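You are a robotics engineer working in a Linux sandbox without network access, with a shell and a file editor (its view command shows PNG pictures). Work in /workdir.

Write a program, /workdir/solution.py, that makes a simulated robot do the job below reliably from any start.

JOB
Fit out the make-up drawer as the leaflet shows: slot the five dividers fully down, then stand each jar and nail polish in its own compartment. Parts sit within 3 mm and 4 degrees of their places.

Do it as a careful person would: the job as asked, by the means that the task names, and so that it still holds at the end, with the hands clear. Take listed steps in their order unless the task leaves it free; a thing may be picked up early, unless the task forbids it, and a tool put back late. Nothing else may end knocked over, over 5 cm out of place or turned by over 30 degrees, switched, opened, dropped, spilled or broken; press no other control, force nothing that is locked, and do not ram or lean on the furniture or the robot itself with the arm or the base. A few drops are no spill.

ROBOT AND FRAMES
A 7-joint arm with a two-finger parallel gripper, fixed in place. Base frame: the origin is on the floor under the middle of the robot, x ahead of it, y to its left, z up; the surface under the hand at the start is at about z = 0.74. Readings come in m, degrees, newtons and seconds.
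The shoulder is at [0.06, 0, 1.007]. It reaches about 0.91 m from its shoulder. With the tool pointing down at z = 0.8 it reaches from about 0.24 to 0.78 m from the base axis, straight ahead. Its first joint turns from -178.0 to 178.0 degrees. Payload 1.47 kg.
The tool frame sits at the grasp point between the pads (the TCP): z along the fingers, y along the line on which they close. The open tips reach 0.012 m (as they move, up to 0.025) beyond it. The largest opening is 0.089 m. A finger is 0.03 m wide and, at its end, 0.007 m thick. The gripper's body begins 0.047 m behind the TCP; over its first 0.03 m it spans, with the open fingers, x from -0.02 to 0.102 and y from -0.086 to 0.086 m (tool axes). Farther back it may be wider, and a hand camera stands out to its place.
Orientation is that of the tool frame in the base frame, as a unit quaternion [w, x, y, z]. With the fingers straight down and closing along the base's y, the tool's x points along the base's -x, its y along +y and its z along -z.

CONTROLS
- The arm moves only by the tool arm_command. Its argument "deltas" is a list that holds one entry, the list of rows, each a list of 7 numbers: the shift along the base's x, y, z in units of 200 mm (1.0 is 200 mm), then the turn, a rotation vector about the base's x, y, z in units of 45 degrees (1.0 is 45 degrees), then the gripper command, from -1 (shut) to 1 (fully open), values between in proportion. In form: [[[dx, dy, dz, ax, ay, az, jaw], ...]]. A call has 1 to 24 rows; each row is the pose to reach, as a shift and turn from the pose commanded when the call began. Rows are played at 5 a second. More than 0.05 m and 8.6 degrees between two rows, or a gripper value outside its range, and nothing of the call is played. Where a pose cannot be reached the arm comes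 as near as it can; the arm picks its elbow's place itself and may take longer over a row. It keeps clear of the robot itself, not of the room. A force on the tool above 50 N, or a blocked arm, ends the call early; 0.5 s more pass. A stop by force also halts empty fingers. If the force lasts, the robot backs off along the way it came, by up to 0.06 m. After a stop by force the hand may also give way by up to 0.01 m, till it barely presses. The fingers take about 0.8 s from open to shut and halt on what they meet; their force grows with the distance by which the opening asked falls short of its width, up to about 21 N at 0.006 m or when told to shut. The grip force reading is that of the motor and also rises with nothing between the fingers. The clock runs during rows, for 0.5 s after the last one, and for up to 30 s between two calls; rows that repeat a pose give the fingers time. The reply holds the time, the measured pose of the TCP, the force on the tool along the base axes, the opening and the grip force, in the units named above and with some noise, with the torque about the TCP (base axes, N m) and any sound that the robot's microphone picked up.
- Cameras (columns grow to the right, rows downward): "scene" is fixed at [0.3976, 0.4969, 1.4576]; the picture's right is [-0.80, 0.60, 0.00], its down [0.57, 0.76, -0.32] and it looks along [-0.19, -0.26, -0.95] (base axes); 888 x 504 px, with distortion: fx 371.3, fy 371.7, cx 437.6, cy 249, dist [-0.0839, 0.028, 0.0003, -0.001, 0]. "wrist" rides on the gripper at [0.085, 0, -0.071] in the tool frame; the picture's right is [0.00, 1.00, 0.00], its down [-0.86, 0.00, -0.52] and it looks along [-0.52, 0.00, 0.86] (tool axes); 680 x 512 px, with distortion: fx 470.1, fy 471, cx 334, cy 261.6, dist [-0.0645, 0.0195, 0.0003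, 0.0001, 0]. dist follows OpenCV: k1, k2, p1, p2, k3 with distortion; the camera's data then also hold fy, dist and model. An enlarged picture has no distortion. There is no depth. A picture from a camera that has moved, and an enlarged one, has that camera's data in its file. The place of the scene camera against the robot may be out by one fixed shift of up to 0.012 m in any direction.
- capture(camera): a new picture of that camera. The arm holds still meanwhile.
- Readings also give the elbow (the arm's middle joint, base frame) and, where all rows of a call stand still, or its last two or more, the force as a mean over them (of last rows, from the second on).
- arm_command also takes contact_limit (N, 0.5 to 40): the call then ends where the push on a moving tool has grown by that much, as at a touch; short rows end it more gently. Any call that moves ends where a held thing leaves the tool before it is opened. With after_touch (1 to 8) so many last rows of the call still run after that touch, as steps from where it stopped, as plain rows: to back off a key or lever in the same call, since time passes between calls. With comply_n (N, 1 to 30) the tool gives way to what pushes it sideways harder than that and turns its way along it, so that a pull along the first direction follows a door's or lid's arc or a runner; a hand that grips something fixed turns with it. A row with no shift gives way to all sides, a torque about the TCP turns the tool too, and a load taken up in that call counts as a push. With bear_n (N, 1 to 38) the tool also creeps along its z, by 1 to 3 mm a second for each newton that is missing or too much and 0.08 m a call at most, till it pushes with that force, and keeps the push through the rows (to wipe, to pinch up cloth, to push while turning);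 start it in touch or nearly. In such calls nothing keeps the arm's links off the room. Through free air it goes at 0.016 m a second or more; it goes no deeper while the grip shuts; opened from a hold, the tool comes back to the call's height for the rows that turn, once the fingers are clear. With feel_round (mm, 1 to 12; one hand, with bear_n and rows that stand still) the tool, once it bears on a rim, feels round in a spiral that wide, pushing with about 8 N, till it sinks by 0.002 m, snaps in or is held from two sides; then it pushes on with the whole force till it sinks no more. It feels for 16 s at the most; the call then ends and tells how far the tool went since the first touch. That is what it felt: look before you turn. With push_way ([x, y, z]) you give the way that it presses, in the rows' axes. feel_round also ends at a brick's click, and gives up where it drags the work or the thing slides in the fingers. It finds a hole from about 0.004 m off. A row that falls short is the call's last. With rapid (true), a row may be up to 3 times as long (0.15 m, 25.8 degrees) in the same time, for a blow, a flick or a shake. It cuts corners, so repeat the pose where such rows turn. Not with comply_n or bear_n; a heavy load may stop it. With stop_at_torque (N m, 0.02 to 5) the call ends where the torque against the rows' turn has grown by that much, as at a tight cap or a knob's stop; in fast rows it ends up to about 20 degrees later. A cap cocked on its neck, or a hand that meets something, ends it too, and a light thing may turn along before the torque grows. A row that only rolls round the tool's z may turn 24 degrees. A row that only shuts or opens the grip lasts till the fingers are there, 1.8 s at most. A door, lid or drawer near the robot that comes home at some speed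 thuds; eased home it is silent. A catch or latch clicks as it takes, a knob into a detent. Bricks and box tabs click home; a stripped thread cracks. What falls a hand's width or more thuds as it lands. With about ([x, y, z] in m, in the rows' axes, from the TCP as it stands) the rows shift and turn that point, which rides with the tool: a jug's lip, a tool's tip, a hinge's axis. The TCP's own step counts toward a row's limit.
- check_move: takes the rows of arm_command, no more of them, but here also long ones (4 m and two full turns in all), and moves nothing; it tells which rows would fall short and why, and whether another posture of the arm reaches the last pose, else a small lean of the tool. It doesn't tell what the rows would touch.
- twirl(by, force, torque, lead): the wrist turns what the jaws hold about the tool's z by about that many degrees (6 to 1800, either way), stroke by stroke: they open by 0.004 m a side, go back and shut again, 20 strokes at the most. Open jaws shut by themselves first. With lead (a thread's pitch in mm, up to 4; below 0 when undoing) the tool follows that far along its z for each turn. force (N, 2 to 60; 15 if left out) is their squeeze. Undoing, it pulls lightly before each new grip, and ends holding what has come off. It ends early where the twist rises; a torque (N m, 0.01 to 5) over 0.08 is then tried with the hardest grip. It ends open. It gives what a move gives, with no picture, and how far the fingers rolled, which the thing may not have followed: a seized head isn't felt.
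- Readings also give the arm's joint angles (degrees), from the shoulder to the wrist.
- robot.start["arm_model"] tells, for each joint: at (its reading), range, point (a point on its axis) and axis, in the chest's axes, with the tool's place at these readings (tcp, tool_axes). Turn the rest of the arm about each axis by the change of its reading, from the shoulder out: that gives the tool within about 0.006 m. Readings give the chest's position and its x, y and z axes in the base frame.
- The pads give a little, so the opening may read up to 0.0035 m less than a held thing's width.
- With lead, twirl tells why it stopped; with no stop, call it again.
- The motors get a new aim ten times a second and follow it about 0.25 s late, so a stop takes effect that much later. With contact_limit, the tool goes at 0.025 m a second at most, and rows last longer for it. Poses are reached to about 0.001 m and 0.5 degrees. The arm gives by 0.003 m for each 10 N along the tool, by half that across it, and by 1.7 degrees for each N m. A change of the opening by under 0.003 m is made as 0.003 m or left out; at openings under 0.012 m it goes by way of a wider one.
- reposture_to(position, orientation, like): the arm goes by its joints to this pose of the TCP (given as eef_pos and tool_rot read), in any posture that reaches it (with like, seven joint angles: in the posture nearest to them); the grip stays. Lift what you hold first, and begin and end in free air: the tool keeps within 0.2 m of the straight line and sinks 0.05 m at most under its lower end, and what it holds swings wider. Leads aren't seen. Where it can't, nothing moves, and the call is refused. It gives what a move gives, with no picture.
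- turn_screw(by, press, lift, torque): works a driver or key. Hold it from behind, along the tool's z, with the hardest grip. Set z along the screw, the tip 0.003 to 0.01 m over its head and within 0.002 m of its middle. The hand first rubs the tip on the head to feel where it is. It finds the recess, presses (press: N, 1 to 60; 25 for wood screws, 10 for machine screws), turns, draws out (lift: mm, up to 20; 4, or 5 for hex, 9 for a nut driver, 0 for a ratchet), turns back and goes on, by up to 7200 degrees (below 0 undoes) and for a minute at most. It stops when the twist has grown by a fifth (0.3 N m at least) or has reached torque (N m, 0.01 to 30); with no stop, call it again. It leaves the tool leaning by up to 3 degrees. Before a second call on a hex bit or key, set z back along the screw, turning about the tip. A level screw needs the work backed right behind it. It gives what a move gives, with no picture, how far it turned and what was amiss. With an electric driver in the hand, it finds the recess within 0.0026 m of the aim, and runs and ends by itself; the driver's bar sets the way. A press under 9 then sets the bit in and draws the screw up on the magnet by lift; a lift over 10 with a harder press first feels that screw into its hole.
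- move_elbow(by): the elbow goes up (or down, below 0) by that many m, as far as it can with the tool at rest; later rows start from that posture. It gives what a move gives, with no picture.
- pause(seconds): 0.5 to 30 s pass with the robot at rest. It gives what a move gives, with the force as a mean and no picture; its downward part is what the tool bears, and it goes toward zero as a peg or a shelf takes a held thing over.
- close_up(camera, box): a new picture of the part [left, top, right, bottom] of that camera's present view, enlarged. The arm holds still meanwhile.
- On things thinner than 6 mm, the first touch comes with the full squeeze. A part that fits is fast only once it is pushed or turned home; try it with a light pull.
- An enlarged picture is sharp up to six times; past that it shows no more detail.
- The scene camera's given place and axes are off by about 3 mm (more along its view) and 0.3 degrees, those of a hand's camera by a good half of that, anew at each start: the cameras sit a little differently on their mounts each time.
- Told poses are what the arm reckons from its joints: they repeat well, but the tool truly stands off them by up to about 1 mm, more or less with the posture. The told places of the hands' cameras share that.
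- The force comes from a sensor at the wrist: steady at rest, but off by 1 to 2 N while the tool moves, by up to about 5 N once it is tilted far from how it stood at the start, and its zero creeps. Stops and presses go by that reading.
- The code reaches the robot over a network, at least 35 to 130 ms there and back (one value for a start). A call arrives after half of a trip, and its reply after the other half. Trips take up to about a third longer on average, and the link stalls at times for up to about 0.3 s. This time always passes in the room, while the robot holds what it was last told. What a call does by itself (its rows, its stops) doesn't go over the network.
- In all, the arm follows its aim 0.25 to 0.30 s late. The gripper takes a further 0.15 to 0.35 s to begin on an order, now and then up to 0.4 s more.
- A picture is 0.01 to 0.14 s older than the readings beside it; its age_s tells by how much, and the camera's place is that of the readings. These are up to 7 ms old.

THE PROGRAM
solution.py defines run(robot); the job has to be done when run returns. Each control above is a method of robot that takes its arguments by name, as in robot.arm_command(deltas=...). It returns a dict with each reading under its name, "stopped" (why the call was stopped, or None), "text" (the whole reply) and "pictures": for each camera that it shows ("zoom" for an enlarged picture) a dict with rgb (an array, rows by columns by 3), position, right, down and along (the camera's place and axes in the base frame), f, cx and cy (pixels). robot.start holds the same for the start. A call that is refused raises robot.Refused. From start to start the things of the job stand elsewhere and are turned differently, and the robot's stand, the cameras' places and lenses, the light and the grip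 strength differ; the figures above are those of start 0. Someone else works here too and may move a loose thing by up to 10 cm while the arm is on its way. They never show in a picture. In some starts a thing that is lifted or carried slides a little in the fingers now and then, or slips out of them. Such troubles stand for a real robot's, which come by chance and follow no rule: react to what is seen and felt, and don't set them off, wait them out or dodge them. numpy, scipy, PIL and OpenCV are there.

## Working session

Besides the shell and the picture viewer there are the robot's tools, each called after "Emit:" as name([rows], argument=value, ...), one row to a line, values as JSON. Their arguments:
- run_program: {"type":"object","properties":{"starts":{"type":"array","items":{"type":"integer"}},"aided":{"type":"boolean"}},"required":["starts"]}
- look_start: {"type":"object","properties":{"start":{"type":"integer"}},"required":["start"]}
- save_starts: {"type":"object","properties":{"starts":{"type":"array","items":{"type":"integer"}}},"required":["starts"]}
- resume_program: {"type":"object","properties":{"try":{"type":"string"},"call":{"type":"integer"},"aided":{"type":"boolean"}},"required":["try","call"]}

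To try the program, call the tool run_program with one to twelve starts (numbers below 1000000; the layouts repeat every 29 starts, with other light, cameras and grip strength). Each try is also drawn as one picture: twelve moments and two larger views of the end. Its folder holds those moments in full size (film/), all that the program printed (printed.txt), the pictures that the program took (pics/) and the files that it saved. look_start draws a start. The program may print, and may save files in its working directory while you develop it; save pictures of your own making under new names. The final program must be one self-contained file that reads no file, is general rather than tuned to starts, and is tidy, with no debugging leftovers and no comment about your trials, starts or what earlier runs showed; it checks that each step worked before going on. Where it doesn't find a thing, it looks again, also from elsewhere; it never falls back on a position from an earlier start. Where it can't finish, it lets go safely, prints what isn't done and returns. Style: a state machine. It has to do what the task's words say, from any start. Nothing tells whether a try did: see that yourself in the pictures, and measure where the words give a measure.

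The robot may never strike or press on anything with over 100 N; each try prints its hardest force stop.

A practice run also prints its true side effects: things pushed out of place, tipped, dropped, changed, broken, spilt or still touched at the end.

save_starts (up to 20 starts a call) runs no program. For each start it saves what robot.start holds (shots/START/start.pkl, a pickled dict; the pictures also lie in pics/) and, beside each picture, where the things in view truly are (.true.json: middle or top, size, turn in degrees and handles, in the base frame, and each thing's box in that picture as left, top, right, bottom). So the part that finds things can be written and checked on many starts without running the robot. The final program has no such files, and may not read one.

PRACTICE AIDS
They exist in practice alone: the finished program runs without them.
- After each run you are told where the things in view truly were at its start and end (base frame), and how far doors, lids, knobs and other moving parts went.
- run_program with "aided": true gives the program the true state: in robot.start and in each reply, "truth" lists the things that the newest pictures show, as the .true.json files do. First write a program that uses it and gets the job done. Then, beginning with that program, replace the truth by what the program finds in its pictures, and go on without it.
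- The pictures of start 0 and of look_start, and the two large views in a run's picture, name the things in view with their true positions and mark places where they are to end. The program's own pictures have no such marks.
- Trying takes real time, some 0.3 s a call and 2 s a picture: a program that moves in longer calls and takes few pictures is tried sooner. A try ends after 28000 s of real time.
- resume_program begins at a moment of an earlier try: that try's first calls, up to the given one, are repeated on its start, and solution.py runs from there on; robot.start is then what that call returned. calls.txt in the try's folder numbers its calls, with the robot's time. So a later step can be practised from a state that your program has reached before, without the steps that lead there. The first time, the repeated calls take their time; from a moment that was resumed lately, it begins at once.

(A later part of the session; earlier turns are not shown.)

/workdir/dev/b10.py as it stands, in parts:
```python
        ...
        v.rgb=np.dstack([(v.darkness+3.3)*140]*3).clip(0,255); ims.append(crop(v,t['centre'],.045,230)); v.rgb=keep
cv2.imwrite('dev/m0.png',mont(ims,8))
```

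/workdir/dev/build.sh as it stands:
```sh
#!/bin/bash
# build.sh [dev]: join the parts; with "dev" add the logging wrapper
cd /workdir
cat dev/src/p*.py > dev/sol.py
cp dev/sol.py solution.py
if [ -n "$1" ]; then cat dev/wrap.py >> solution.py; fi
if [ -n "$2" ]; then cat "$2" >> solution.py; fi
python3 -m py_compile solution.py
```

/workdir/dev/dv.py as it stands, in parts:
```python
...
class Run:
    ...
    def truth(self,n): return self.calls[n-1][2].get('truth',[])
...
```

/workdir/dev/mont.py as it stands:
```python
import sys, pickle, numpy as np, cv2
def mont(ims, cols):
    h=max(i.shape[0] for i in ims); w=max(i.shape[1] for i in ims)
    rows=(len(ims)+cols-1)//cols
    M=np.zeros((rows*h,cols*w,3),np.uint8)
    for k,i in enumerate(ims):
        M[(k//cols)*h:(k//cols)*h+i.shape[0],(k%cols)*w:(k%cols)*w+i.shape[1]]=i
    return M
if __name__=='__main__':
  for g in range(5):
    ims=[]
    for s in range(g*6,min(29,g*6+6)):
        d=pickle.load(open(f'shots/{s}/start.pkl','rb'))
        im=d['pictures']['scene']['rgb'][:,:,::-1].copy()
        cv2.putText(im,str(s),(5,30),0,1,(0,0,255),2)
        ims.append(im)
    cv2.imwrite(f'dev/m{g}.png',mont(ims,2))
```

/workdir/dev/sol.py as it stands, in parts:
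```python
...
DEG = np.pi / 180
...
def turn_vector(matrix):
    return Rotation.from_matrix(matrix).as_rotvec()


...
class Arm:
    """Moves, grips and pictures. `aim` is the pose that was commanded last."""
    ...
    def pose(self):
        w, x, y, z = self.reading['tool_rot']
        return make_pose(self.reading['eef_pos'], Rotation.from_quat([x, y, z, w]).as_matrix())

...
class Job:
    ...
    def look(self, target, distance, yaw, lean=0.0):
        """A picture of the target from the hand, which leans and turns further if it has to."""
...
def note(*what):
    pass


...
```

View /workdir/runs/016_start174/pics/348_wrist.png

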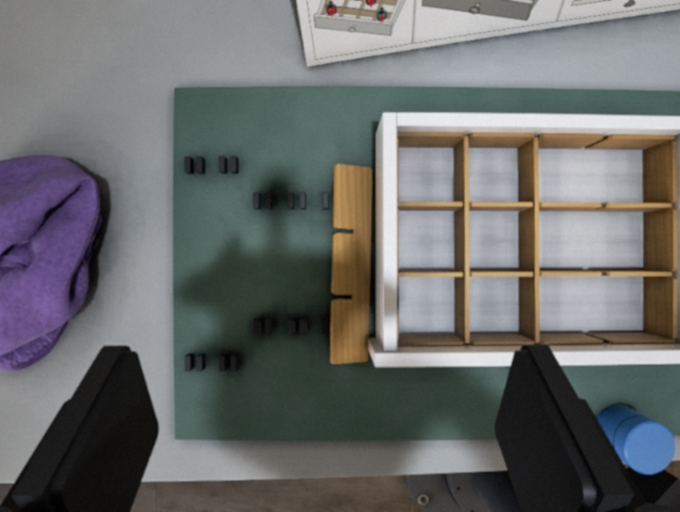

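View /workdir/runs/016_start174/pics/346_wrist.png

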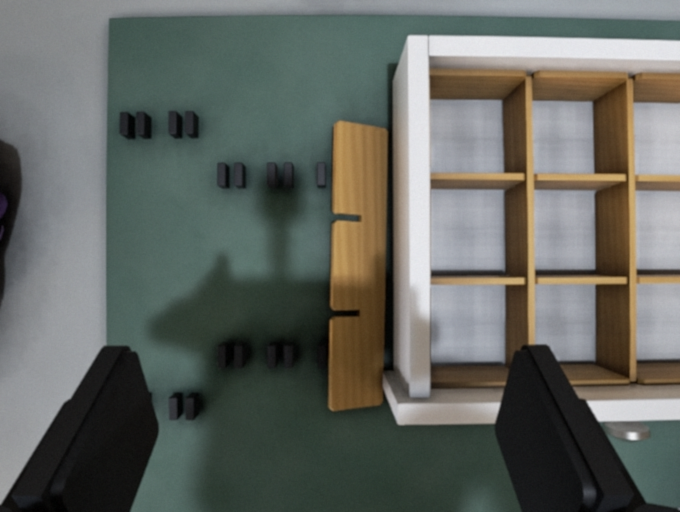

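```bash
cd /workdir; python3 - <<'E'
import sys; sys.path.insert(0,'dev')
from dv import *
for d,ns in (('runs/016_start174',(296,304,306,308)),):
    r=Run(d)
    for n in ns:
        try:
            for t in r.truth(n):
                if 'divider' in t['name'] or 'drawer' in t['name']: print(n,t)
        except Exception as e: print(e)
    for n in range(297,303): print(n, r.calls[n-1][0], r.calls[n-1][2]['text'][:600].replace('\n',' | '))
E
grep -l "left the tool" runs/01[2-6]*/log.txt | while read f; do echo $f; grep -B3 "STOP.*left the tool" $f | cut -c1-160 | tail -4; done
```

```text
296 {'name': 'make-up drawer', 'centre': [0.214, 0.509, 0.788], 'size': [0.304, 0.243, 0.078], 'yaw': -47.0, 'tilt': 0, 'foot_top_z': [0.749, 0.827]}
296 {'name': 'long divider', 'centre': [0.2, 0.496, 0.775], 'size': [0.263, 0.004, 0.04], 'yaw': 133.0, 'tilt': 0, 'foot_top_z': [0.755, 0.795]}
296 {'name': 'long divider', 'centre': [0.246, 0.54, 0.775], 'size': [0.263, 0.004, 0.04], 'yaw': 133.0, 'tilt': 0, 'foot_top_z': [0.755, 0.795]}
296 {'name': 'short divider', 'centre': [0.178, 0.565, 0.775], 'size': [0.193, 0.004, 0.04], 'yaw': 43.0, 'tilt': 0, 'foot_top_z': [0.755, 0.795]}
296 {'name': 'short divider', 'centre': [0.223, 0.518, 0.775], 'size': [0.193, 0.004, 0.04], 'yaw': 43.0, 'tilt': 0, 'foot_top_z': [0.755, 0.795]}
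296 {'name': 'short divider', 'centre': [0.077, 0.64, 0.769], 'size': [0.193, 0.004, 0.04], 'yaw': 43.0, 'tilt': 0, 'foot_top_z': [0.749, 0.789]}
296 {'name': 'drawer leaflet', 'centre': [0.433, 0.746, 0.873], 'size': [0.42, 0.193, 0.265], 'yaw': -37.0, 'tilt': 0, 'foot_top_z': [0.74, 1.005]}
304 {'name': 'make-up drawer', 'centre': [0.214, 0.509, 0.788], 'size': [0.304, 0.243, 0.078], 'yaw': -47.0, 'tilt': 0, 'foot_top_z': [0.749, 0.827]}
304 {'name': 'long divider', 'centre': [0.2, 0.496, 0.775], 'size': [0.263, 0.004, 0.04], 'yaw': 133.0, 'tilt': 0, 'foot_top_z': [0.755, 0.795]}
304 {'name': 'long divider', 'centre': [0.246, 0.54, 0.775], 'size': [0.263, 0.004, 0.04], 'yaw': 133.0, 'tilt': 0, 'foot_top_z': [0.755, 0.795]}
304 {'name': 'short divider', 'centre': [0.178, 0.565, 0.775], 'size': [0.193, 0.004, 0.04], 'yaw': 43.0, 'tilt': 0, 'foot_top_z': [0.755, 0.795]}
304 {'name': 'short divider', 'centre': [0.223, 0.518, 0.775], 'size': [0.193, 0.004, 0.04], 'yaw': 43.0, 'tilt': 0, 'foot_top_z': [0.755, 0.795]}
304 {'name': 'short divider', 'centre': [0.091, 0.626, 0.76], 'size': [0.193, 0.004, 0.04], 'yaw': 42.0, 'tilt': 115, 'foot_top_z': [0.749, 0.771]}
304 {'name': 'drawer leaflet', 'centre': [0.433, 0.746, 0.873], 'size': [0.42, 0.193, 0.265], 'yaw': -37.0, 'tilt': 0, 'foot_top_z': [0.74, 1.005]}
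306 {'name': 'make-up drawer', 'centre': [0.214, 0.509, 0.788], 'size': [0.304, 0.243, 0.078], 'yaw': -47.0, 'tilt': 0, 'foot_top_z': [0.749, 0.827]}
306 {'name': 'long divider', 'centre': [0.2, 0.496, 0.775], 'size': [0.263, 0.004, 0.04], 'yaw': 133.0, 'tilt': 0, 'foot_top_z': [0.755, 0.795]}
306 {'name': 'long divider', 'centre': [0.246, 0.54, 0.775], 'size': [0.263, 0.004, 0.04], 'yaw': 133.0, 'tilt': 0, 'foot_top_z': [0.755, 0.795]}
306 {'name': 'short divider', 'centre': [0.178, 0.565, 0.775], 'size': [0.193, 0.004, 0.04], 'yaw': 43.0, 'tilt': 0, 'foot_top_z': [0.755, 0.795]}
306 {'name': 'short divider', 'centre': [0.223, 0.518, 0.775], 'size': [0.193, 0.004, 0.04], 'yaw': 43.0, 'tilt': 0, 'foot_top_z': [0.755, 0.795]}
306 {'name': 'short divider', 'centre': [0.091, 0.626, 0.76], 'size': [0.193, 0.004, 0.04], 'yaw': 42.0, 'tilt': 115, 'foot_top_z': [0.749, 0.771]}
308 {'name': 'make-up drawer', 'centre': [0.214, 0.509, 0.788], 'size': [0.304, 0.243, 0.078], 'yaw': -47.0, 'tilt': 0, 'foot_top_z': [0.749, 0.827]}
308 {'name': 'long divider', 'centre': [0.2, 0.496, 0.775], 'size': [0.263, 0.004, 0.04], 'yaw': 133.0, 'tilt': 0, 'foot_top_z': [0.755, 0.795]}
308 {'name': 'long divider', 'centre': [0.246, 0.54, 0.775], 'size': [0.263, 0.004, 0.04], 'yaw': 133.0, 'tilt': 0, 'foot_top_z': [0.755, 0.795]}
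308 {'name': 'short divider', 'centre': [0.178, 0.565, 0.775], 'size': [0.193, 0.004, 0.04], 'yaw': 43.0, 'tilt': 0, 'foot_top_z': [0.755, 0.795]}
308 {'name': 'short divider', 'centre': [0.223, 0.518, 0.775], 'size': [0.193, 0.004, 0.04], 'yaw': 43.0, 'tilt': 0, 'foot_top_z': [0.755, 0.795]}
308 {'name': 'short divider', 'centre': [0.091, 0.626, 0.76], 'size': [0.193, 0.004, 0.04], 'yaw': 42.0, 'tilt': 115, 'foot_top_z': [0.749, 0.771]}
308 {'name': 'drawer leaflet', 'centre': [0.433, 0.746, 0.873], 'size': [0.42, 0.193, 0.265], 'yaw': -37.0, 'tilt': 0, 'foot_top_z': [0.74, 1.005]}
297 arm_command clock: 415.7 | eef_pos: [0.0765, 0.6408, 0.7936] | tool_rot: [-0.001, 0.929, 0.37, 0.0] | force: [0.3, -0.2, 0.1] | torque: [0.02, 0.03, 0.01] | gripper_width: 0.0181 | finger_force: 0.1 | joint angles: [86.9, 44.4, 2.2, 81.8, -1.8, 53.8, 46.1] | elbow: [0.071, 0.242, 1.1799] | joints allow a turn about the tool's z of: [140.0, -240.0] | chest position: [-0.0, 0.0, 1.007] | chest axes: [[1.0, 0.0, 0.0], [0.0, 1.0, 0.0], [0.0, 0.0, 1.0]]
298 arm_command clock: 417.1 | eef_pos: [0.0765, 0.6408, 0.7935] | tool_rot: [-0.001, 0.929, 0.37, 0.0] | force: [0.3, -0.3, 0.1] | mean force: [0.29, -0.33, 0.17] | torque: [0.04, 0.03, 0.01] | gripper_width: 0.0041 | finger_force: 18.8 | joint angles: [86.9, 44.4, 2.2, 81.8, -1.8, 53.8, 46.1] | elbow: [0.071, 0.242, 1.1799] | joints allow a turn about the tool's z of: [140.0, -240.0] | chest position: [-0.0, 0.0, 1.007] | chest axes: [[1.0, 0.0, 0.0], [0.0, 1.0, 0.0], [0.0, 0.0, 1.0]]
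299 arm_command clock: 418.5 | eef_pos: [0.0765, 0.6405, 0.8132] | tool_rot: [-0.002, 0.929, 0.37, -0.001] | force: [0.3, -0.2, -0.2] | torque: [0.03, 0.03, 0.01] | gripper_width: 0.0041 | finger_force: 18.9 | joint angles: [86.8, 42.6, 2.4, 81.4, -1.8, 55.9, 46.0] | elbow: [0.071, 0.2372, 1.187] | joints allow a turn about the tool's z of: [140.0, -240.0] | chest position: [-0.0, 0.0, 1.007] | chest axes: [[1.0, 0.0, 0.0], [0.0, 1.0, 0.0], [0.0, 0.0, 1.0]]
300 arm_command clock: 419.8 | eef_pos: [0.0759, 0.641, 0.8536] | tool_rot: [-0.002, 0.929, 0.371, -0.001] | force: [0.3, -0.3, 0.0] | torque: [0.04, 0.04, 0.01] | gripper_width: 0.0 | finger_force: 16.2 | joint angles: [86.6, 39.7, 2.7, 79.4, -1.8, 60.8, 46.1] | elbow: [0.0708, 0.2271, 1.199] | joints allow a turn about the tool's z of: [140.0, -240.0] | chest position: [-0.0, 0.0, 1.007] | chest axes: [[1.0, 0.0, 0.0], [0.0, 1.0, 0.0], [0.0, 0.0, 1.0]] | stopped in row 4: the held thing left the tool; the commanded pose is now the measured one
301 arm_command clock: 421.8 | eef_pos: [0.0757, 0.6412, 0.93] | tool_rot: [-0.002, 0.929, 0.371, -0.001] | force: [0.2, -0.2, 0.0] | torque: [0.03, 0.02, 0.0] | gripper_width: 0.0 | finger_force: 16.5 | joint angles: [86.4, 36.2, 3.2, 72.4, -1.9, 71.3, 46.1] | elbow: [0.0709, 0.215, 1.2119] | joints allow a turn about the tool's z of: [140.0, -240.0] | chest position: [-0.0, 0.0, 1.007] | chest axes: [[1.0, 0.0, 0.0], [0.0, 1.0, 0.0], [0.0, 0.0, 1.0]]
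302 reposture_to clock: 423.3 | eef_pos: [0.0502, 0.6154, 0.9744] | tool_rot: [-0.1, 0.896, 0.355, 0.249] | force: [-0.1, -0.5, 0.0] | torque: [0.05, 0.0, 0.0] | gripper_width: 0.0 | finger_force: 15.8 | joint angles: [96.8, 15.9, 1.1, 103.2, -35.3, 47.4, 75.9] | elbow: [0.043, 0.13, 1.274] | chest position: [-0.0, 0.0, 1.007] | chest axes: [[1.0, 0.0, 0.0], [0.0, 1.0, 0.0], [0.0, 0.0, 1.0]]
runs/015_start119/log.txt
[373] == set_item pink jar
[373] == aim_over_place pink jar
[374] drawer Fit([299.1 440.5 749.1] yaw -45.12 tilt 0.11 sup 0.91 n 137 sig [0.09 0.12 0.12 0.08 0.05 0.03])
[375] STOP arm_command stopped in row 2: the held thing left the tool; the commanded pose is now the measured one
runs/015_start150/log.txt
[536] hover Fit([451.1 509.4 749. ] yaw 45.00 tilt 0.00 sup 0.68 n 50 sig [0.1  0.07 0.05 0.02 0.02 0.02])
[536] refined P([450.9 509.3 749. ] yaw 45.00 tilt 0.0)
[540] gripped R([451.1 509.2 811.2] F[0.1, 0.7, 0.0] T[-0.1, 0.01, -0.01] w17.0 ff27.7 )
[542] STOP arm_command stopped in row 4: the held thing left the tool; the commanded pose is now the measured one
runs/016_start174/log.txt
[290] lean 0
[296] hover Fit([ 76.2 640.6 769.3] yaw 43.47 tilt 0.01 sup 1.00 n 43 sig [0.19 0.08 0.22 0.2  0.1  0.05])
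[298] gripped R([ 76.5 640.8 793.5] F[0.3, -0.3, 0.1] T[0.04, 0.03, 0.01] w4.1 ff18.8 )
[300] STOP arm_command stopped in row 4: the held thing left the tool; the commanded pose is now the measured one
runs/016_start186/log.txt
[425] refined P([486.1  89.7 773.5] yaw 45.96 tilt 90.0)
[429] gripped R([456.9  50.4 782.5] F[0.8, 0.4, 0.0] T[-0.08, 0.18, 0.14] w48.0 ff27.6 )
[430] == carry_item yellow jar
[431] STOP arm_command stopped in row 5: the held thing left the tool; the commanded pose is now the measured one
runs/016_start202/log.txt
[419] refined P([436.8 265.4 748.9] yaw -0.00 tilt 0.0)
[423] gripped R([427.8 259.7 814.3] F[0.1, -0.2, -0.3] T[0.02, 0.01, 0.0] w48.8 ff27.7 )
[424] == carry_item yellow jar
[425] STOP arm_command stopped in row 7: the held thing left the tool; the commanded pose is now the measured one
```

```bash
cd /workdir; cp -r dev/src dev/src_old4; cat > dev/xdrop.py <<'E'


# ======== practice only: let go of a divider at a random moment
_play = Arm.play
_DROP = {'job': None, 'left': None, 'seen': set(), 'rng': None}


def _drop_play(self, path, **options):
    job = _DROP['job']
    if job and job.hold is not None and job.part in job.dividers:
        k = job.dividers.index(job.part)
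        if k in _DROP['which'] and k not in _DROP['seen']:
            rng = _DROP['rng']
            if _DROP['left'] is None:
                _DROP['left'] = int(rng.integers(4, 13) if rng.random() < 0.55 else rng.integers(13, 34))
            if _DROP['left'] < len(path):
                n = _DROP['left']
                _DROP['left'] = None
                _DROP['seen'].add(k)
                part = path[max(0, n - 19):n + 3]
                if n > 19:
                    _play(self, path[:n - 19])
                rows = [[*((p[:3, 3] - self.aim[:3, 3]) / 0.2), *(turn_vector(p[:3, :3] @ self.aim[:3, :3].T) / (45 * DEG)),
                         -1.0 if i < min(n, 19) - 1 else -0.72] for i, p in enumerate(part)]
                self.reading = self.robot.arm_command(deltas=[np.array(rows).tolist()])
                self.aim = self.pose
                self.asked = 0.012
                note('DROPPED', k, self.pose)
                return 'let go: the held thing left the tool'
            _DROP['left'] -= len(path)
    return _play(self, path, **options)


Arm.play = _drop_play
_init = Job.__init__


def _drop_init(self, robot):
    _init(self, robot)
    _DROP['job'] = self
    _DROP['rng'] = rng = np.random.default_rng(int(robot.start['pictures']['scene']['rgb'].astype(np.int64).sum()))
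    _DROP['which'] = WHICH(rng)


Job.__init__ = _drop_init
E
cat > dev/x4.py <<'E'
WHICH = lambda rng: {int(rng.choice([0, 0, 1, 1, 2, 2, 3, 4]))}
_rec = Job.recover


def _recover(self):
    _rec(self)
    if not _DROP['seen']:
        return self.choose
    spot = self.part.model.pose[:3, 3]
    note('SPOT', self.part.model.pose, [d.done for d in self.dividers], self.dividers.index(self.part))
    self.look(spot, 0.42, self.back, 31 * DEG)
    for side in (-90, 0, 90):
        self.look(spot, 0.33, self.back + side * DEG, 0)
    return None


Job.recover = _recover
E
cat dev/xdrop.py dev/x4.py > /tmp/extra.py; dev/build.sh dev /tmp/extra.py; python3 -c "import mujoco" 2>&1 | tail -1
```

```text
(no output)
```

Emit:
run_program(starts=[0,1,2,3,5,7,8,9,12,16,18,20], aided=true)

```text
start 0: the program ran to its end; ended at 246 s after 181 calls; force stops 0; side effects: none; picture: runs/017_start0/film.png
truly, at the start (base frame, m): make-up drawer middle [0.214, 0.509, 0.788], turned -47.0 degrees; long divider middle [-0.016, 0.74, 0.769], turned 43.0 degrees; long divider middle [0.008, 0.715, 0.769], turned 43.0 degrees; short divider middle [0.031, 0.69, 0.769], turned 43.0 degrees; short divider middle [0.054, 0.665, 0.769], turned 43.0 degrees; short divider middle [0.077, 0.64, 0.769], turned 43.0 degrees; pink jar middle [0.479, 0.303, 0.777], turned 40.0 degrees; blue jar middle [0.154, 0.311, 0.777], turned -79.0 degrees; yellow jar middle [0.296, 0.149, 0.777], turned 49.0 degrees; red nail polish middle [0.391, 0.39, 0.779], turned 173.0 degrees; purple nail polish middle [0.566, 0.465, 0.758], turned -48.0 degrees; teal nail polish middle [0.341, 0.311, 0.779], turned 175.0 degrees; green work board middle [0.207, 0.502, 0.751],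 turned -47.0 degrees
truly, at the end (base frame, m): make-up drawer middle [0.214, 0.509, 0.788], turned -47.0 degrees; long divider middle [0.199, 0.496, 0.775], turned 133.0 degrees; long divider middle [0.246, 0.539, 0.775], turned 133.0 degrees; short divider middle [0.161, 0.581, 0.804], turned 43.0 degrees; short divider middle [0.054, 0.665, 0.769], turned 43.0 degrees; short divider middle [0.077, 0.64, 0.769], turned 43.0 degrees; pink jar middle [0.479, 0.303, 0.777], turned 40.0 degrees; blue jar middle [0.154, 0.311, 0.777], turned -79.0 degrees; yellow jar middle [0.296, 0.149, 0.777], turned 49.0 degrees; red nail polish middle [0.391, 0.39, 0.779], turned 173.0 degrees; purple nail polish middle [0.566, 0.465, 0.758], turned -48.0 degrees; teal nail polish middle [0.341, 0.311, 0.779], turned 175.0 degrees; green work board middle [0.207, 0.502, 0.751], turned -47.0 degrees; drawer leaflet middle [0.433, 0.746, 0.873], turned -37.0 degrees; purple t-shirt middle [-0.126, 0.874, 0.773], its own corners (two of the hem, then the upper outer ends) [[-0.07, 0.85, 0.741], [-0.139, 0.852, 0.741], [-0.193, 0.956, 0.744], [-0.12, 0.92, 0.741]], the middle of its top edge [-0.114, 0.904, 0.802], 18% lying open
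Not done: short divider, short divider, short divider, pink jar, yellow jar, blue jar, teal nail polish, purple nail polish, red nail polish - let go: the held thing left the tool

start 1: the program ran to its end; ended at 312 s after 227 calls; force stops 0; side effects: none; picture: runs/017_start1/film.png
truly, at the start (base frame, m): make-up drawer middle [0.286, 0.518, 0.788], turned -46.0 degrees; long divider middle [0.053, 0.744, 0.769], turned 44.0 degrees; long divider middle [0.077, 0.72, 0.769], turned 44.0 degrees; short divider middle [0.1, 0.696, 0.769], turned 44.0 degrees; short divider middle [0.124, 0.671, 0.769], turned 44.0 degrees; short divider middle [0.148, 0.647, 0.769], turned 44.0 degrees; pink jar middle [0.602, 0.424, 0.777], turned 3.0 degrees; blue jar middle [0.395, 0.139, 0.777], turned -164.0 degrees; yellow jar middle [0.277, 0.279, 0.777], turned -171.0 degrees; red nail polish middle [0.546, 0.473, 0.779], turned 121.0 degrees; purple nail polish middle [0.448, 0.379, 0.779], turned 117.0 degrees; teal nail polish middle [0.368, 0.248, 0.779], turned -113.0 degrees; green work board middle [0.279, 0.511, 0.751], turned -46.0 degrees
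truly, at the end (base frame, m): make-up drawer middle [0.286, 0.518, 0.788], turned -46.0 degrees; long divider middle [0.272, 0.504, 0.775], turned 134.0 degrees; long divider middle [0.318, 0.548, 0.775], turned 134.0 degrees; short divider middle [0.25, 0.572, 0.775], turned 44.0 degrees; short divider middle [0.295, 0.526, 0.775], turned 44.0 degrees; short divider middle [0.148, 0.647, 0.769], turned 44.0 degrees; pink jar middle [0.602, 0.424, 0.777], turned 3.0 degrees; blue jar middle [0.395, 0.139, 0.777], turned -164.0 degrees; yellow jar middle [0.277, 0.279, 0.777], turned -171.0 degrees; red nail polish middle [0.546, 0.473, 0.779], turned 121.0 degrees; purple nail polish middle [0.448, 0.379, 0.779], turned 117.0 degrees; teal nail polish middle [0.368, 0.248, 0.779], turned -113.0 degrees; green work board middle [0.279, 0.511, 0.751], turned -46.0 degrees; drawer leaflet middle [0.53, 0.753, 0.873], turned -44.0 degrees; purple t-shirt middle [-0.056, 0.874, 0.773], its own corners (two of the hem, then the upper outer ends) [[0.0, 0.85, 0.741], [-0.069, 0.852, 0.741], [-0.123, 0.956, 0.744], [-0.049, 0.92, 0.741]], the middle of its top edge [-0.043, 0.904, 0.802], 18% lying open
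Not done: short divider, short divider, pink jar, yellow jar, blue jar, teal nail polish, purple nail polish, red nail polish - let go: the held thing left the tool

start 2: the program ran to its end; ended at 414 s after 298 calls; force stops 0; side effects: none; picture: runs/017_start2/film.png
truly, at the start (base frame, m): make-up drawer middle [0.292, 0.442, 0.788], turned -45.0 degrees; long divider middle [0.056, 0.665, 0.769], turned 45.0 degrees; long divider middle [0.08, 0.641, 0.769], turned 45.0 degrees; short divider middle [0.104, 0.617, 0.769], turned 45.0 degrees; short divider middle [0.128, 0.593, 0.769], turned 45.0 degrees; short divider middle [0.151, 0.569, 0.769], turned 45.0 degrees; pink jar middle [0.604, 0.308, 0.777], turned 31.0 degrees; blue jar middle [0.381, 0.091, 0.777], turned -50.0 degrees; yellow jar middle [0.481, 0.252, 0.777], turned -135.0 degrees; red nail polish middle [0.472, 0.355, 0.779], turned 62.0 degrees; purple nail polish middle [0.521, 0.441, 0.779], turned -144.0 degrees; teal nail polish middle [0.364, 0.178, 0.779], turned -140.0 degrees; green work board middle [0.285, 0.435, 0.751], turned -45.0 degrees; drawer leaflet middle [0.515, 0.671, 0.873], turned -40.0 degrees
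truly, at the end (base frame, m): make-up drawer middle [0.292, 0.442, 0.788], turned -45.0 degrees; long divider middle [0.278, 0.428, 0.775], turned 135.0 degrees; long divider middle [0.323, 0.473, 0.775], turned 135.0 degrees; short divider middle [0.255, 0.496, 0.775], turned 45.0 degrees; short divider middle [0.3, 0.45, 0.775], turned 45.0 degrees; short divider middle [0.309, 0.446, 0.81], turned 38.0 degrees; pink jar middle [0.604, 0.308, 0.777], turned 31.0 degrees; blue jar middle [0.381, 0.091, 0.777], turned -50.0 degrees; yellow jar middle [0.481, 0.252, 0.777], turned -135.0 degrees; red nail polish middle [0.472, 0.355, 0.779], turned 62.0 degrees; purple nail polish middle [0.521, 0.441, 0.779], turned -144.0 degrees; teal nail polish middle [0.364, 0.178, 0.779], turned -140.0 degrees; green work board middle [0.285, 0.435, 0.751], turned -45.0 degrees; drawer leaflet middle [0.515, 0.671, 0.873], turned -40.0 degrees
Not done: short divider, pink jar, yellow jar, blue jar, teal nail polish, purple nail polish, red nail polish - let go: the held thing left the tool

start 3: the program ran to its end; ended at 156 s after 114 calls; force stops 0; side effects: none; picture: runs/017_start3/film.png
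truly, at the start (base frame, m): make-up drawer middle [0.29, 0.431, 0.788], turned -45.0 degrees; long divider middle [0.053, 0.654, 0.769], turned 45.0 degrees; long divider middle [0.077, 0.63, 0.769], turned 45.0 degrees; short divider middle [0.101, 0.606, 0.769], turned 45.0 degrees; short divider middle [0.125, 0.582, 0.769], turned 45.0 degrees; short divider middle [0.149, 0.558, 0.769], turned 45.0 degrees; pink jar middle [0.512, 0.173, 0.777], turned -64.0 degrees; blue jar middle [0.421, 0.09, 0.777], turned 103.0 degrees; yellow jar middle [0.653, 0.281, 0.774], turned 113.0 degrees; red nail polish middle [0.467, 0.279, 0.779], turned 9.0 degrees; purple nail polish middle [0.548, 0.479, 0.757], turned -47.0 degrees; teal nail polish middle [0.339, 0.199, 0.779], turned -118.0 degrees; green work board middle [0.283, 0.424, 0.751], turned -45.0 degrees; drawer leaflet middle [0.534, 0.682, 0.873], turned -47.0 degrees
truly, at the end (base frame, m): make-up drawer middle [0.29, 0.431, 0.788], turned -45.0 degrees; long divider middle [0.276, 0.418, 0.775], turned 135.0 degrees; long divider middle [0.061, 0.64, 0.765], turned 45.0 degrees; short divider middle [0.101, 0.606, 0.769], turned 45.0 degrees; short divider middle [0.125, 0.582, 0.769], turned 45.0 degrees; short divider middle [0.149, 0.558, 0.769], turned 45.0 degrees; pink jar middle [0.512, 0.173, 0.777], turned -64.0 degrees; blue jar middle [0.421, 0.09, 0.777], turned 103.0 degrees; yellow jar middle [0.653, 0.281, 0.774], turned 113.0 degrees; red nail polish middle [0.467, 0.279, 0.779], turned 9.0 degrees; purple nail polish middle [0.548, 0.479, 0.757], turned -47.0 degrees; teal nail polish middle [0.339, 0.199, 0.779], turned -118.0 degrees; purple t-shirt middle [-0.056, 0.803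, 0.773], its own corners (two of the hem, then the upper outer ends) [[0.0, 0.779, 0.741], [-0.069, 0.781, 0.741], [-0.123, 0.886, 0.744], [-0.049, 0.849, 0.741]], the middle of its top edge [-0.043, 0.833, 0.802], 18% lying open; green work board middle [0.283, 0.424, 0.751], turned -45.0 degrees
Not done: long divider, short divider, short divider, short divider, pink jar, yellow jar, blue jar, teal nail polish, purple nail polish, red nail polish - let go: the held thing left the tool

start 5: the program ran to its end; ended at 227 s after 161 calls; force stops 0; side effects: none; picture: runs/017_start5/film.png
truly, at the start (base frame, m): make-up drawer middle [0.305, 0.439, 0.788], turned -44.0 degrees; long divider middle [0.064, 0.657, 0.769], turned 46.0 degrees; long divider middle [0.088, 0.634, 0.769], turned 46.0 degrees; short divider middle [0.113, 0.61, 0.769], turned 46.0 degrees; short divider middle [0.137, 0.587, 0.769], turned 46.0 degrees; short divider middle [0.162, 0.563, 0.769], turned 46.0 degrees; pink jar middle [0.628, 0.275, 0.777], turned -155.0 degrees; blue jar middle [0.397, 0.063, 0.773], turned 38.0 degrees; yellow jar middle [0.474, 0.21, 0.777], turned 135.0 degrees; red nail polish middle [0.45, 0.51, 0.779], turned -45.0 degrees; purple nail polish middle [0.49, 0.286, 0.779], turned 134.0 degrees; teal nail polish middle [0.444, 0.315, 0.779], turned 58.0 degrees; green work board middle [0.298, 0.432, 0.751], turned -44.0 degrees; drawer leaflet middle [0.546, 0.653, 0.873], turned -45.0 degrees; folded teal t-shirt middle [0.666, 0.054, 0.771], turned -44.0 degrees
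truly, at the end (base frame, m): make-up drawer middle [0.305, 0.439, 0.788], turned -44.0 degrees; long divider middle [0.292, 0.425, 0.775], turned 136.0 degrees; long divider middle [0.336, 0.471, 0.775], turned 136.0 degrees; short divider middle [0.111, 0.608, 0.769], turned 46.0 degrees; short divider middle [0.137, 0.587, 0.769], turned 46.0 degrees; short divider middle [0.162, 0.563, 0.769], turned 46.0 degrees; pink jar middle [0.628, 0.275, 0.777], turned -155.0 degrees; red nail polish middle [0.45, 0.51, 0.779], turned -45.0 degrees; purple t-shirt middle [-0.056, 0.803, 0.773], its own corners (two of the hem, then the upper outer ends) [[0.0, 0.779, 0.741], [-0.069, 0.781, 0.741], [-0.123, 0.886, 0.744], [-0.049, 0.849, 0.741]], the middle of its top edge [-0.043, 0.833, 0.802], 18% lying open; green work board middle [0.298, 0.432, 0.751], turned -44.0 degrees
Not done: short divider, short divider, short divider, pink jar, yellow jar, blue jar, teal nail polish, purple nail polish, red nail polish - let go: the held thing left the tool

start 7: the program ran to its end; ended at 239 s after 171 calls; force stops 0; side effects: none; picture: runs/017_start7/film.png
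truly, at the start (base frame, m): make-up drawer middle [0.498, 0.262, 0.788], turned -89.0 degrees; long divider middle [0.485, 0.587, 0.769], turned 1.0 degrees; long divider middle [0.486, 0.553, 0.769], turned 1.0 degrees; short divider middle [0.486, 0.519, 0.769], turned 1.0 degrees; short divider middle [0.486, 0.485, 0.769], turned 1.0 degrees; short divider middle [0.487, 0.451, 0.769], turned 1.0 degrees; pink jar middle [0.622, -0.03, 0.777], turned 158.0 degrees; blue jar middle [0.55, -0.036, 0.777], turned 84.0 degrees; yellow jar middle [0.397, -0.033, 0.777], turned 165.0 degrees; red nail polish middle [0.512, 0.03, 0.779], turned 125.0 degrees; purple nail polish middle [0.603, 0.065, 0.779], turned 136.0 degrees; teal nail polish middle [0.442, 0.068, 0.779], turned -8.0 degrees
truly, at the end (base frame, m): make-up drawer middle [0.498, 0.262, 0.788], turned -89.0 degrees; long divider middle [0.479, 0.261, 0.775], turned 90.0 degrees; long divider middle [0.543, 0.262, 0.775], turned 91.0 degrees; short divider middle [0.487, 0.518, 0.769], turned 0.0 degrees; short divider middle [0.486, 0.485, 0.769], turned 1.0 degrees; short divider middle [0.487, 0.451, 0.769], turned 1.0 degrees; yellow jar middle [0.397, -0.033, 0.777], turned 165.0 degrees; teal nail polish middle [0.442, 0.068, 0.779], turned -8.0 degrees; purple t-shirt middle [0.529, 0.758, 0.773], its own corners (two of the hem, then the upper outer ends) [[0.551, 0.701, 0.741], [0.504, 0.751, 0.741], [0.539, 0.863, 0.744], [0.565, 0.786, 0.741]], the middle of its top edge [0.559, 0.77, 0.802], 18% lying open; green work board middle [0.488, 0.262, 0.751], turned -89.0 degrees; drawer leaflet middle [0.819, 0.313, 0.873], turned -92.0 degrees
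Not done: short divider, short divider, short divider, pink jar, yellow jar, blue jar, teal nail polish, purple nail polish, red nail polish - let go: the held thing left the tool

start 8: the program ran to its end; ended at 167 s after 118 calls; force stops 0; side effects: none; picture: runs/017_start8/film.png
truly, at the start (base frame, m): make-up drawer middle [0.51, 0.3, 0.788], turned -90.0 degrees; long divider middle [0.5, 0.625, 0.769], turned 0.0 degrees; long divider middle [0.5, 0.591, 0.769], turned 0.0 degrees; short divider middle [0.5, 0.557, 0.769], turned 0.0 degrees; short divider middle [0.5, 0.523, 0.769], turned 0.0 degrees; short divider middle [0.5, 0.489, 0.769], turned 0.0 degrees; pink jar middle [0.675, -0.004, 0.777], turned 124.0 degrees; blue jar middle [0.346, 0.285, 0.777], turned -177.0 degrees; yellow jar middle [0.575, -0.065, 0.773], turned -16.0 degrees; red nail polish middle [0.568, 0.05, 0.779], turned -14.0 degrees; purple nail polish middle [0.67, 0.148, 0.779], turned -98.0 degrees; teal nail polish middle [0.483, 0.108, 0.779], turned -37.0 degrees; green work board middle [0.5, 0.3, 0.751], turned -90.0 degrees
truly, at the end (base frame, m): make-up drawer middle [0.51, 0.3, 0.788], turned -90.0 degrees; long divider middle [0.49, 0.3, 0.775], turned 90.0 degrees; long divider middle [0.502, 0.591, 0.769], turned 0.0 degrees; short divider middle [0.5, 0.557, 0.769], turned 0.0 degrees; short divider middle [0.5, 0.523, 0.769], turned 0.0 degrees; short divider middle [0.5, 0.489, 0.769], turned 0.0 degrees; pink jar middle [0.675, -0.004, 0.777], turned 124.0 degrees; blue jar middle [0.346, 0.285, 0.777], turned -177.0 degrees; yellow jar middle [0.575, -0.065, 0.773], turned -16.0 degrees; red nail polish middle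 [0.568, 0.05, 0.779], turned -14.0 degrees; purple nail polish middle [0.67, 0.148, 0.779], turned -98.0 degrees; teal nail polish middle [0.483, 0.108, 0.779], turned -37.0 degrees; purple t-shirt middle [0.529, 0.807, 0.773], its own corners (two of the hem, then the upper outer ends) [[0.551, 0.751, 0.741], [0.504, 0.801, 0.741], [0.54, 0.913, 0.744], [0.565, 0.835, 0.741]], the middle of its top edge [0.559, 0.82, 0.802], 18% lying open; green work board middle [0.5, 0.3, 0.751], turned -90.0 degrees; drawer leaflet middle [0.828, 0.357, 0.873], turned -90.0 degrees
Not done: long divider, short divider, short divider, short divider, pink jar, yellow jar, blue jar, teal nail polish, purple nail polish, red nail polish - let go: the held thing left the tool

start 9: the program ran to its end; ended at 155 s after 111 calls; force stops 0; side effects: none; picture: runs/017_start9/film.png
truly, at the start (base frame, m): make-up drawer middle [0.29, 0.502, 0.788], turned -45.0 degrees; long divider middle [0.053, 0.725, 0.769], turned 45.0 degrees; long divider middle [0.077, 0.701, 0.769], turned 45.0 degrees; short divider middle [0.101, 0.677, 0.769], turned 45.0 degrees; short divider middle [0.125, 0.653, 0.769], turned 45.0 degrees; short divider middle [0.149, 0.629, 0.769], turned 45.0 degrees; pink jar middle [0.675, 0.318, 0.764], turned -130.0 degrees; blue jar middle [0.376, 0.126, 0.774], turned 141.0 degrees; yellow jar middle [0.474, 0.199, 0.777], turned -37.0 degrees; red nail polish middle [0.421, 0.317, 0.779], turned 73.0 degrees; purple nail polish middle [0.561, 0.41, 0.779], turned 130.0 degrees; teal nail polish middle [0.461, 0.362, 0.779], turned 29.0 degrees; green work board middle [0.283, 0.495, 0.751], turned -45.0 degrees
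truly, at the end (base frame, m): make-up drawer middle [0.29, 0.502, 0.788], turned -45.0 degrees; long divider middle [0.276, 0.488, 0.775], turned 135.0 degrees; long divider middle [0.317, 0.535, 0.806], turned 130.0 degrees; short divider middle [0.101, 0.677, 0.769], turned 45.0 degrees; short divider middle [0.125, 0.653, 0.769], turned 45.0 degrees; short divider middle [0.149, 0.629, 0.769], turned 45.0 degrees; pink jar middle [0.675, 0.318, 0.764], turned -130.0 degrees; blue jar middle [0.376, 0.126, 0.774], turned 141.0 degrees; yellow jar middle [0.474, 0.199, 0.777], turned -37.0 degrees; red nail polish middle [0.421, 0.317, 0.779], turned 73.0 degrees; purple nail polish middle [0.561, 0.41, 0.779], turned 130.0 degrees; teal nail polish middle [0.461, 0.362, 0.779], turned 29.0 degrees; green work board middle [0.283, 0.495, 0.751], turned -45.0 degrees; drawer leaflet middle [0.49, 0.737, 0.873], turned -39.0 degrees
Not done: long divider, short divider, short divider, short divider, pink jar, yellow jar, blue jar, teal nail polish, purple nail polish, red nail polish - let go: the held thing left the tool

start 12: the program ran to its end; ended at 139 s after 101 calls; force stops 0; side effects: none; picture: runs/017_start12/film.png
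truly, at the start (base frame, m): make-up drawer middle [0.354, 0.377, 0.788], turned -46.0 degrees; long divider middle [0.12, 0.603, 0.769], turned 44.0 degrees; long divider middle [0.144, 0.579, 0.769], turned 44.0 degrees; short divider middle [0.168, 0.554, 0.769], turned 44.0 degrees; short divider middle [0.191, 0.53, 0.769], turned 44.0 degrees; short divider middle [0.215, 0.506, 0.769], turned 44.0 degrees; pink jar middle [0.408, 0.026, 0.773], turned -152.0 degrees; blue jar middle [0.657, 0.112, 0.764], turned 40.0 degrees; yellow jar middle [0.722, 0.176, 0.764], turned 48.0 degrees; red nail polish middle [0.634, 0.317, 0.779], turned 4.0 degrees; purple nail polish middle [0.467, 0.173, 0.779], turned -162.0 degrees; teal nail polish middle [0.529, 0.211, 0.779], turned 54.0 degrees; green work board middle [0.347, 0.37, 0.751], turned -46.0 degrees
truly, at the end (base frame, m): make-up drawer middle [0.354, 0.377, 0.788], turned -46.0 degrees; long divider middle [0.34, 0.363, 0.775], turned 134.0 degrees; long divider middle [0.137, 0.585, 0.777], turned 44.0 degrees; short divider middle [0.168, 0.555, 0.769], turned 44.0 degrees; short divider middle [0.191, 0.53, 0.769], turned 44.0 degrees; short divider middle [0.215, 0.506, 0.769], turned 44.0 degrees; pink jar middle [0.408, 0.026, 0.773], turned -152.0 degrees; blue jar middle [0.657, 0.112, 0.764], turned 40.0 degrees; yellow jar middle [0.722, 0.176, 0.764], turned 48.0 degrees; red nail polish middle [0.634, 0.317, 0.779], turned 4.0 degrees; purple nail polish middle [0.467, 0.173, 0.779], turned -162.0 degrees; teal nail polish middle [0.529, 0.211, 0.779], turned 54.0 degrees; purple t-shirt middle [0.015, 0.733, 0.773], its own corners (two of the hem, then the upper outer ends)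 [[0.071, 0.708, 0.741], [0.002, 0.71, 0.741], [-0.052, 0.815, 0.744], [0.021, 0.778, 0.741]], the middle of its top edge [0.028, 0.763, 0.802], 18% lying open; green work board middle [0.347, 0.37, 0.751], turned -46.0 degrees
Not done: long divider, short divider, short divider, short divider, pink jar, yellow jar, blue jar, teal nail polish, purple nail polish, red nail polish - let go: the held thing left the tool

start 16: the program ran to its end; ended at 188 s after 115 calls; force stops 0; side effects: none; picture: runs/017_start16/film.png
truly, at the start (base frame, m): make-up drawer middle [0.352, 0.37, 0.788], turned -46.0 degrees; long divider middle [0.12, 0.598, 0.769], turned 44.0 degrees; long divider middle [0.144, 0.573, 0.769], turned 44.0 degrees; short divider middle [0.167, 0.549, 0.769], turned 44.0 degrees; short divider middle [0.191, 0.524, 0.769], turned 44.0 degrees; short divider middle [0.214, 0.5, 0.769], turned 44.0 degrees; pink jar middle [0.468, 0.043, 0.777], turned 167.0 degrees; blue jar middle [0.353, 0.119, 0.777], turned 158.0 degrees; yellow jar middle [0.279, 0.207, 0.777], turned -117.0 degrees; red nail polish middle [0.642, 0.289, 0.779], turned -70.0 degrees; purple nail polish middle [0.417, 0.173, 0.779], turned 136.0 degrees; teal nail polish middle [0.51, 0.192, 0.779], turned -51.0 degrees; green work board middle [0.345, 0.363, 0.751], turned -46.0 degrees; drawer leaflet middle [0.562, 0.588, 0.873], turned -44.0 degrees
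truly, at the end (base frame, m): make-up drawer middle [0.353, 0.37, 0.788], turned -46.0 degrees; long divider middle [0.338, 0.357, 0.775], turned 134.0 degrees; long divider middle [0.381, 0.404, 0.806], turned 129.0 degrees; short divider middle [0.167, 0.549, 0.769], turned 44.0 degrees; short divider middle [0.191, 0.524, 0.769], turned 44.0 degrees; short divider middle [0.214, 0.5, 0.769], turned 44.0 degrees; pink jar middle [0.468, 0.043, 0.777], turned 167.0 degrees; blue jar middle [0.353, 0.119, 0.777], turned 158.0 degrees; yellow jar middle [0.279, 0.207, 0.777], turned -117.0 degrees; red nail polish middle [0.642, 0.289, 0.779], turned -70.0 degrees; purple nail polish middle [0.417, 0.173, 0.779], turned 136.0 degrees; teal nail polish middle [0.51, 0.192, 0.779], turned -51.0 degrees; green work board middle [0.345, 0.363, 0.751], turned -46.0 degrees; drawer leaflet middle [0.562, 0.588, 0.873], turned -44.0 degrees; purple t-shirt middle [0.015, 0.733, 0.773], its own corners (two of the hem, then the upper outer ends) [[0.071, 0.708, 0.741], [0.002, 0.71, 0.741], [-0.052, 0.815, 0.744], [0.021, 0.778, 0.741]], the middle of its top edge [0.028, 0.763, 0.802], 18% lying open
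Not done: long divider, short divider, short divider, short divider, pink jar, yellow jar, blue jar, teal nail polish, purple nail polish, red nail polish - let go: the held thing left the tool

start 18: the program ran to its end; ended at 180 s after 126 calls; force stops 0; side effects: none; picture: runs/017_start18/film.png
truly, at the start (base frame, m): make-up drawer middle [0.331, 0.457, 0.788], turned -45.0 degrees; long divider middle [0.093, 0.678, 0.769], turned 45.0 degrees; long divider middle [0.117, 0.654, 0.769], turned 45.0 degrees; short divider middle [0.141, 0.631, 0.769], turned 45.0 degrees; short divider middle [0.165, 0.607, 0.769], turned 45.0 degrees; short divider middle [0.19, 0.583, 0.769], turned 45.0 degrees; pink jar middle [0.63, 0.28, 0.777], turned -161.0 degrees; blue jar middle [0.5, 0.142, 0.777], turned 29.0 degrees; yellow jar middle [0.506, 0.256, 0.777], turned -127.0 degrees; red nail polish middle [0.545, 0.349, 0.779], turned 175.0 degrees; purple nail polish middle [0.629, 0.462, 0.757], turned 128.0 degrees; teal nail polish middle [0.389, 0.231, 0.779], turned 93.0 degrees; green work board middle [0.324, 0.45, 0.751], turned -45.0 degrees
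truly, at the end (base frame, m): make-up drawer middle [0.331, 0.457, 0.788], turned -45.0 degrees; long divider middle [0.318, 0.444, 0.775], turned 135.0 degrees; long divider middle [0.117, 0.654, 0.769], turned 46.0 degrees; short divider middle [0.141, 0.631, 0.769], turned 45.0 degrees; short divider middle [0.165, 0.607, 0.769], turned 45.0 degrees; short divider middle [0.19, 0.583, 0.769], turned 45.0 degrees; pink jar middle [0.63, 0.28, 0.777], turned -161.0 degrees; blue jar middle [0.5, 0.142, 0.777], turned 29.0 degrees; yellow jar middle [0.506, 0.256, 0.777], turned -127.0 degrees; red nail polish middle [0.545, 0.349, 0.779], turned 175.0 degrees; purple nail polish middle [0.629, 0.462, 0.757], turned 128.0 degrees; teal nail polish middle [0.389, 0.231, 0.779], turned 93.0 degrees; purple t-shirt middle [-0.02, 0.839, 0.773], its own corners (two of the hem, then the upper outer ends) [[0.036, 0.814, 0.741], [-0.033, 0.816, 0.741], [-0.087, 0.921, 0.744], [-0.014, 0.885, 0.741]], the middle of its top edge [-0.008, 0.869, 0.802], 18% lying open; green work board middle [0.324, 0.45, 0.751], turned -45.0 degrees
Not done: long divider, short divider, short divider, short divider, pink jar, yellow jar, blue jar, teal nail polish, purple nail polish, red nail polish - let go: the held thing left the tool

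start 20: the program ran to its end; ended at 148 s after 107 calls; force stops 0; side effects: none; picture: runs/017_start20/film.png
truly, at the start (base frame, m): make-up drawer middle [0.283, 0.429, 0.788], turned -46.0 degrees; long divider middle [0.05, 0.656, 0.769], turned 44.0 degrees; long divider middle [0.073, 0.631, 0.769], turned 44.0 degrees; short divider middle [0.097, 0.607, 0.769], turned 44.0 degrees; short divider middle [0.121, 0.583, 0.769], turned 44.0 degrees; short divider middle [0.144, 0.558, 0.769], turned 44.0 degrees; pink jar middle [0.624, 0.34, 0.774], turned 2.0 degrees; blue jar middle [0.4, 0.108, 0.777], turned -149.0 degrees; yellow jar middle [0.491, 0.124, 0.774], turned 104.0 degrees; red nail polish middle [0.466, 0.275, 0.779], turned 60.0 degrees; purple nail polish middle [0.38, 0.231, 0.779], turned 97.0 degrees; teal nail polish middle [0.501, 0.51, 0.757], turned -44.0 degrees; green work board middle [0.276, 0.422, 0.751], turned -46.0 degrees; drawer leaflet middle [0.533, 0.653, 0.873], turned -40.0 degrees
truly, at the end (base frame, m): make-up drawer middle [0.283, 0.429, 0.788], turned -46.0 degrees; long divider middle [0.269, 0.415, 0.775], turned 134.0 degrees; long divider middle [0.064, 0.633, 0.765], turned 36.0 degrees; short divider middle [0.097, 0.607, 0.769], turned 44.0 degrees; short divider middle [0.121, 0.583, 0.769], turned 44.0 degrees; short divider middle [0.144, 0.558, 0.769], turned 44.0 degrees; teal nail polish middle [0.501, 0.51, 0.757], turned -44.0 degrees; green work board middle [0.276, 0.422, 0.751], turned -46.0 degrees
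Not done: long divider, short divider, short divider, short divider, pink jar, yellow jar, blue jar, teal nail polish, purple nail polish, red nail polish - let go: the held thing left the tool
```

```bash
cd /workdir; cat dev/mont.py; cat > dev/c1.py <<'E'
import sys; sys.path.insert(0,'dev')
from dv import *
ims=[]
for d in sorted(glob.glob('runs/017_*'),key=lambda d:int(d.split('start')[1])):
    r=Run(d); ns=sorted(r.files)[-4:]
    T=[t for t in r.truth(ns[0]) if 'divider' in t['name']]
    print(d[9:], re.findall(r'DROPPED.*',r.log), [(t['name'][:1],t['tilt'],t['foot_top_z']) for t in T if t['tilt'] or t['foot_top_z'][0] not in (0.749,0.755)])
    im=cv2.imread(r.files[ns[1]])[40:440,90:590]
    cv2.putText(im,d[9:],(5,20),0,0.7,(0,0,255),2); ims.append(cv2.resize(im,None,fx=.8,fy=.8))
cv2.imwrite('dev/m0.png',np.vstack([np.hstack(ims[i:i+4]) for i in (0,4,8)]))
E
python3 dev/c1.py
```

```text
import sys, pickle, numpy as np, cv2
def mont(ims, cols):
    h=max(i.shape[0] for i in ims); w=max(i.shape[1] for i in ims)
    rows=(len(ims)+cols-1)//cols
    M=np.zeros((rows*h,cols*w,3),np.uint8)
    for k,i in enumerate(ims):
        M[(k//cols)*h:(k//cols)*h+i.shape[0],(k%cols)*w:(k%cols)*w+i.shape[1]]=i
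    return M
if __name__=='__main__':
  for g in range(5):
    ims=[]
    for s in range(g*6,min(29,g*6+6)):
        d=pickle.load(open(f'shots/{s}/start.pkl','rb'))
        im=d['pictures']['scene']['rgb'][:,:,::-1].copy()
        cv2.putText(im,str(s),(5,30),0,1,(0,0,255),2)
        ims.append(im)
    cv2.imwrite(f'dev/m{g}.png',mont(ims,2))
start0 ['DROPPED 2 P([178.  565.  890.3] yaw 43.33 tilt 179.8)'] [('s', 90, [0.783, 0.825])]
start1 ['DROPPED 3 P([295.2 525.2 887.6] yaw 43.79 tilt 179.6)'] []
start2 ['DROPPED 4 P([336.7 413.1 889.1] yaw 44.92 tilt 180.0)'] [('s', 91, [0.799, 0.821])]
start3 ['DROPPED 1 P([ 75.9 625.9 889.5] yaw 45.03 tilt 179.9)'] [('l', 90, [0.763, 0.767])]
start5 ['DROPPED 2 P([111.8 610.3 889.3] yaw 46.52 tilt 179.9)'] []
start7 ['DROPPED 2 P([486.1 518.4 853.4] yaw 0.46 tilt 179.5)'] []
start8 ['DROPPED 1 P([496.9 589.7 888.2] yaw 0.13 tilt 168.0)'] []
start9 ['DROPPED 1 P([321.  532.8 889.5] yaw 134.72 tilt 180.0)'] [('l', 14, [0.754, 0.857])]
start12 ['DROPPED 1 P([144.6 578.3 889.8] yaw 44.16 tilt 180.0)'] [('l', 32, [0.759, 0.795])]
start16 ['DROPPED 1 P([384.2 400.5 890.1] yaw 133.84 tilt 179.8)'] [('l', 14, [0.754, 0.857])]
start18 ['DROPPED 1 P([116.1 651.9 853.6] yaw 45.80 tilt 179.9)'] []
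start20 ['DROPPED 1 P([142.1 583.4 889.6] yaw 66.90 tilt 179.6)'] [('l', 90, [0.763, 0.767])]
```

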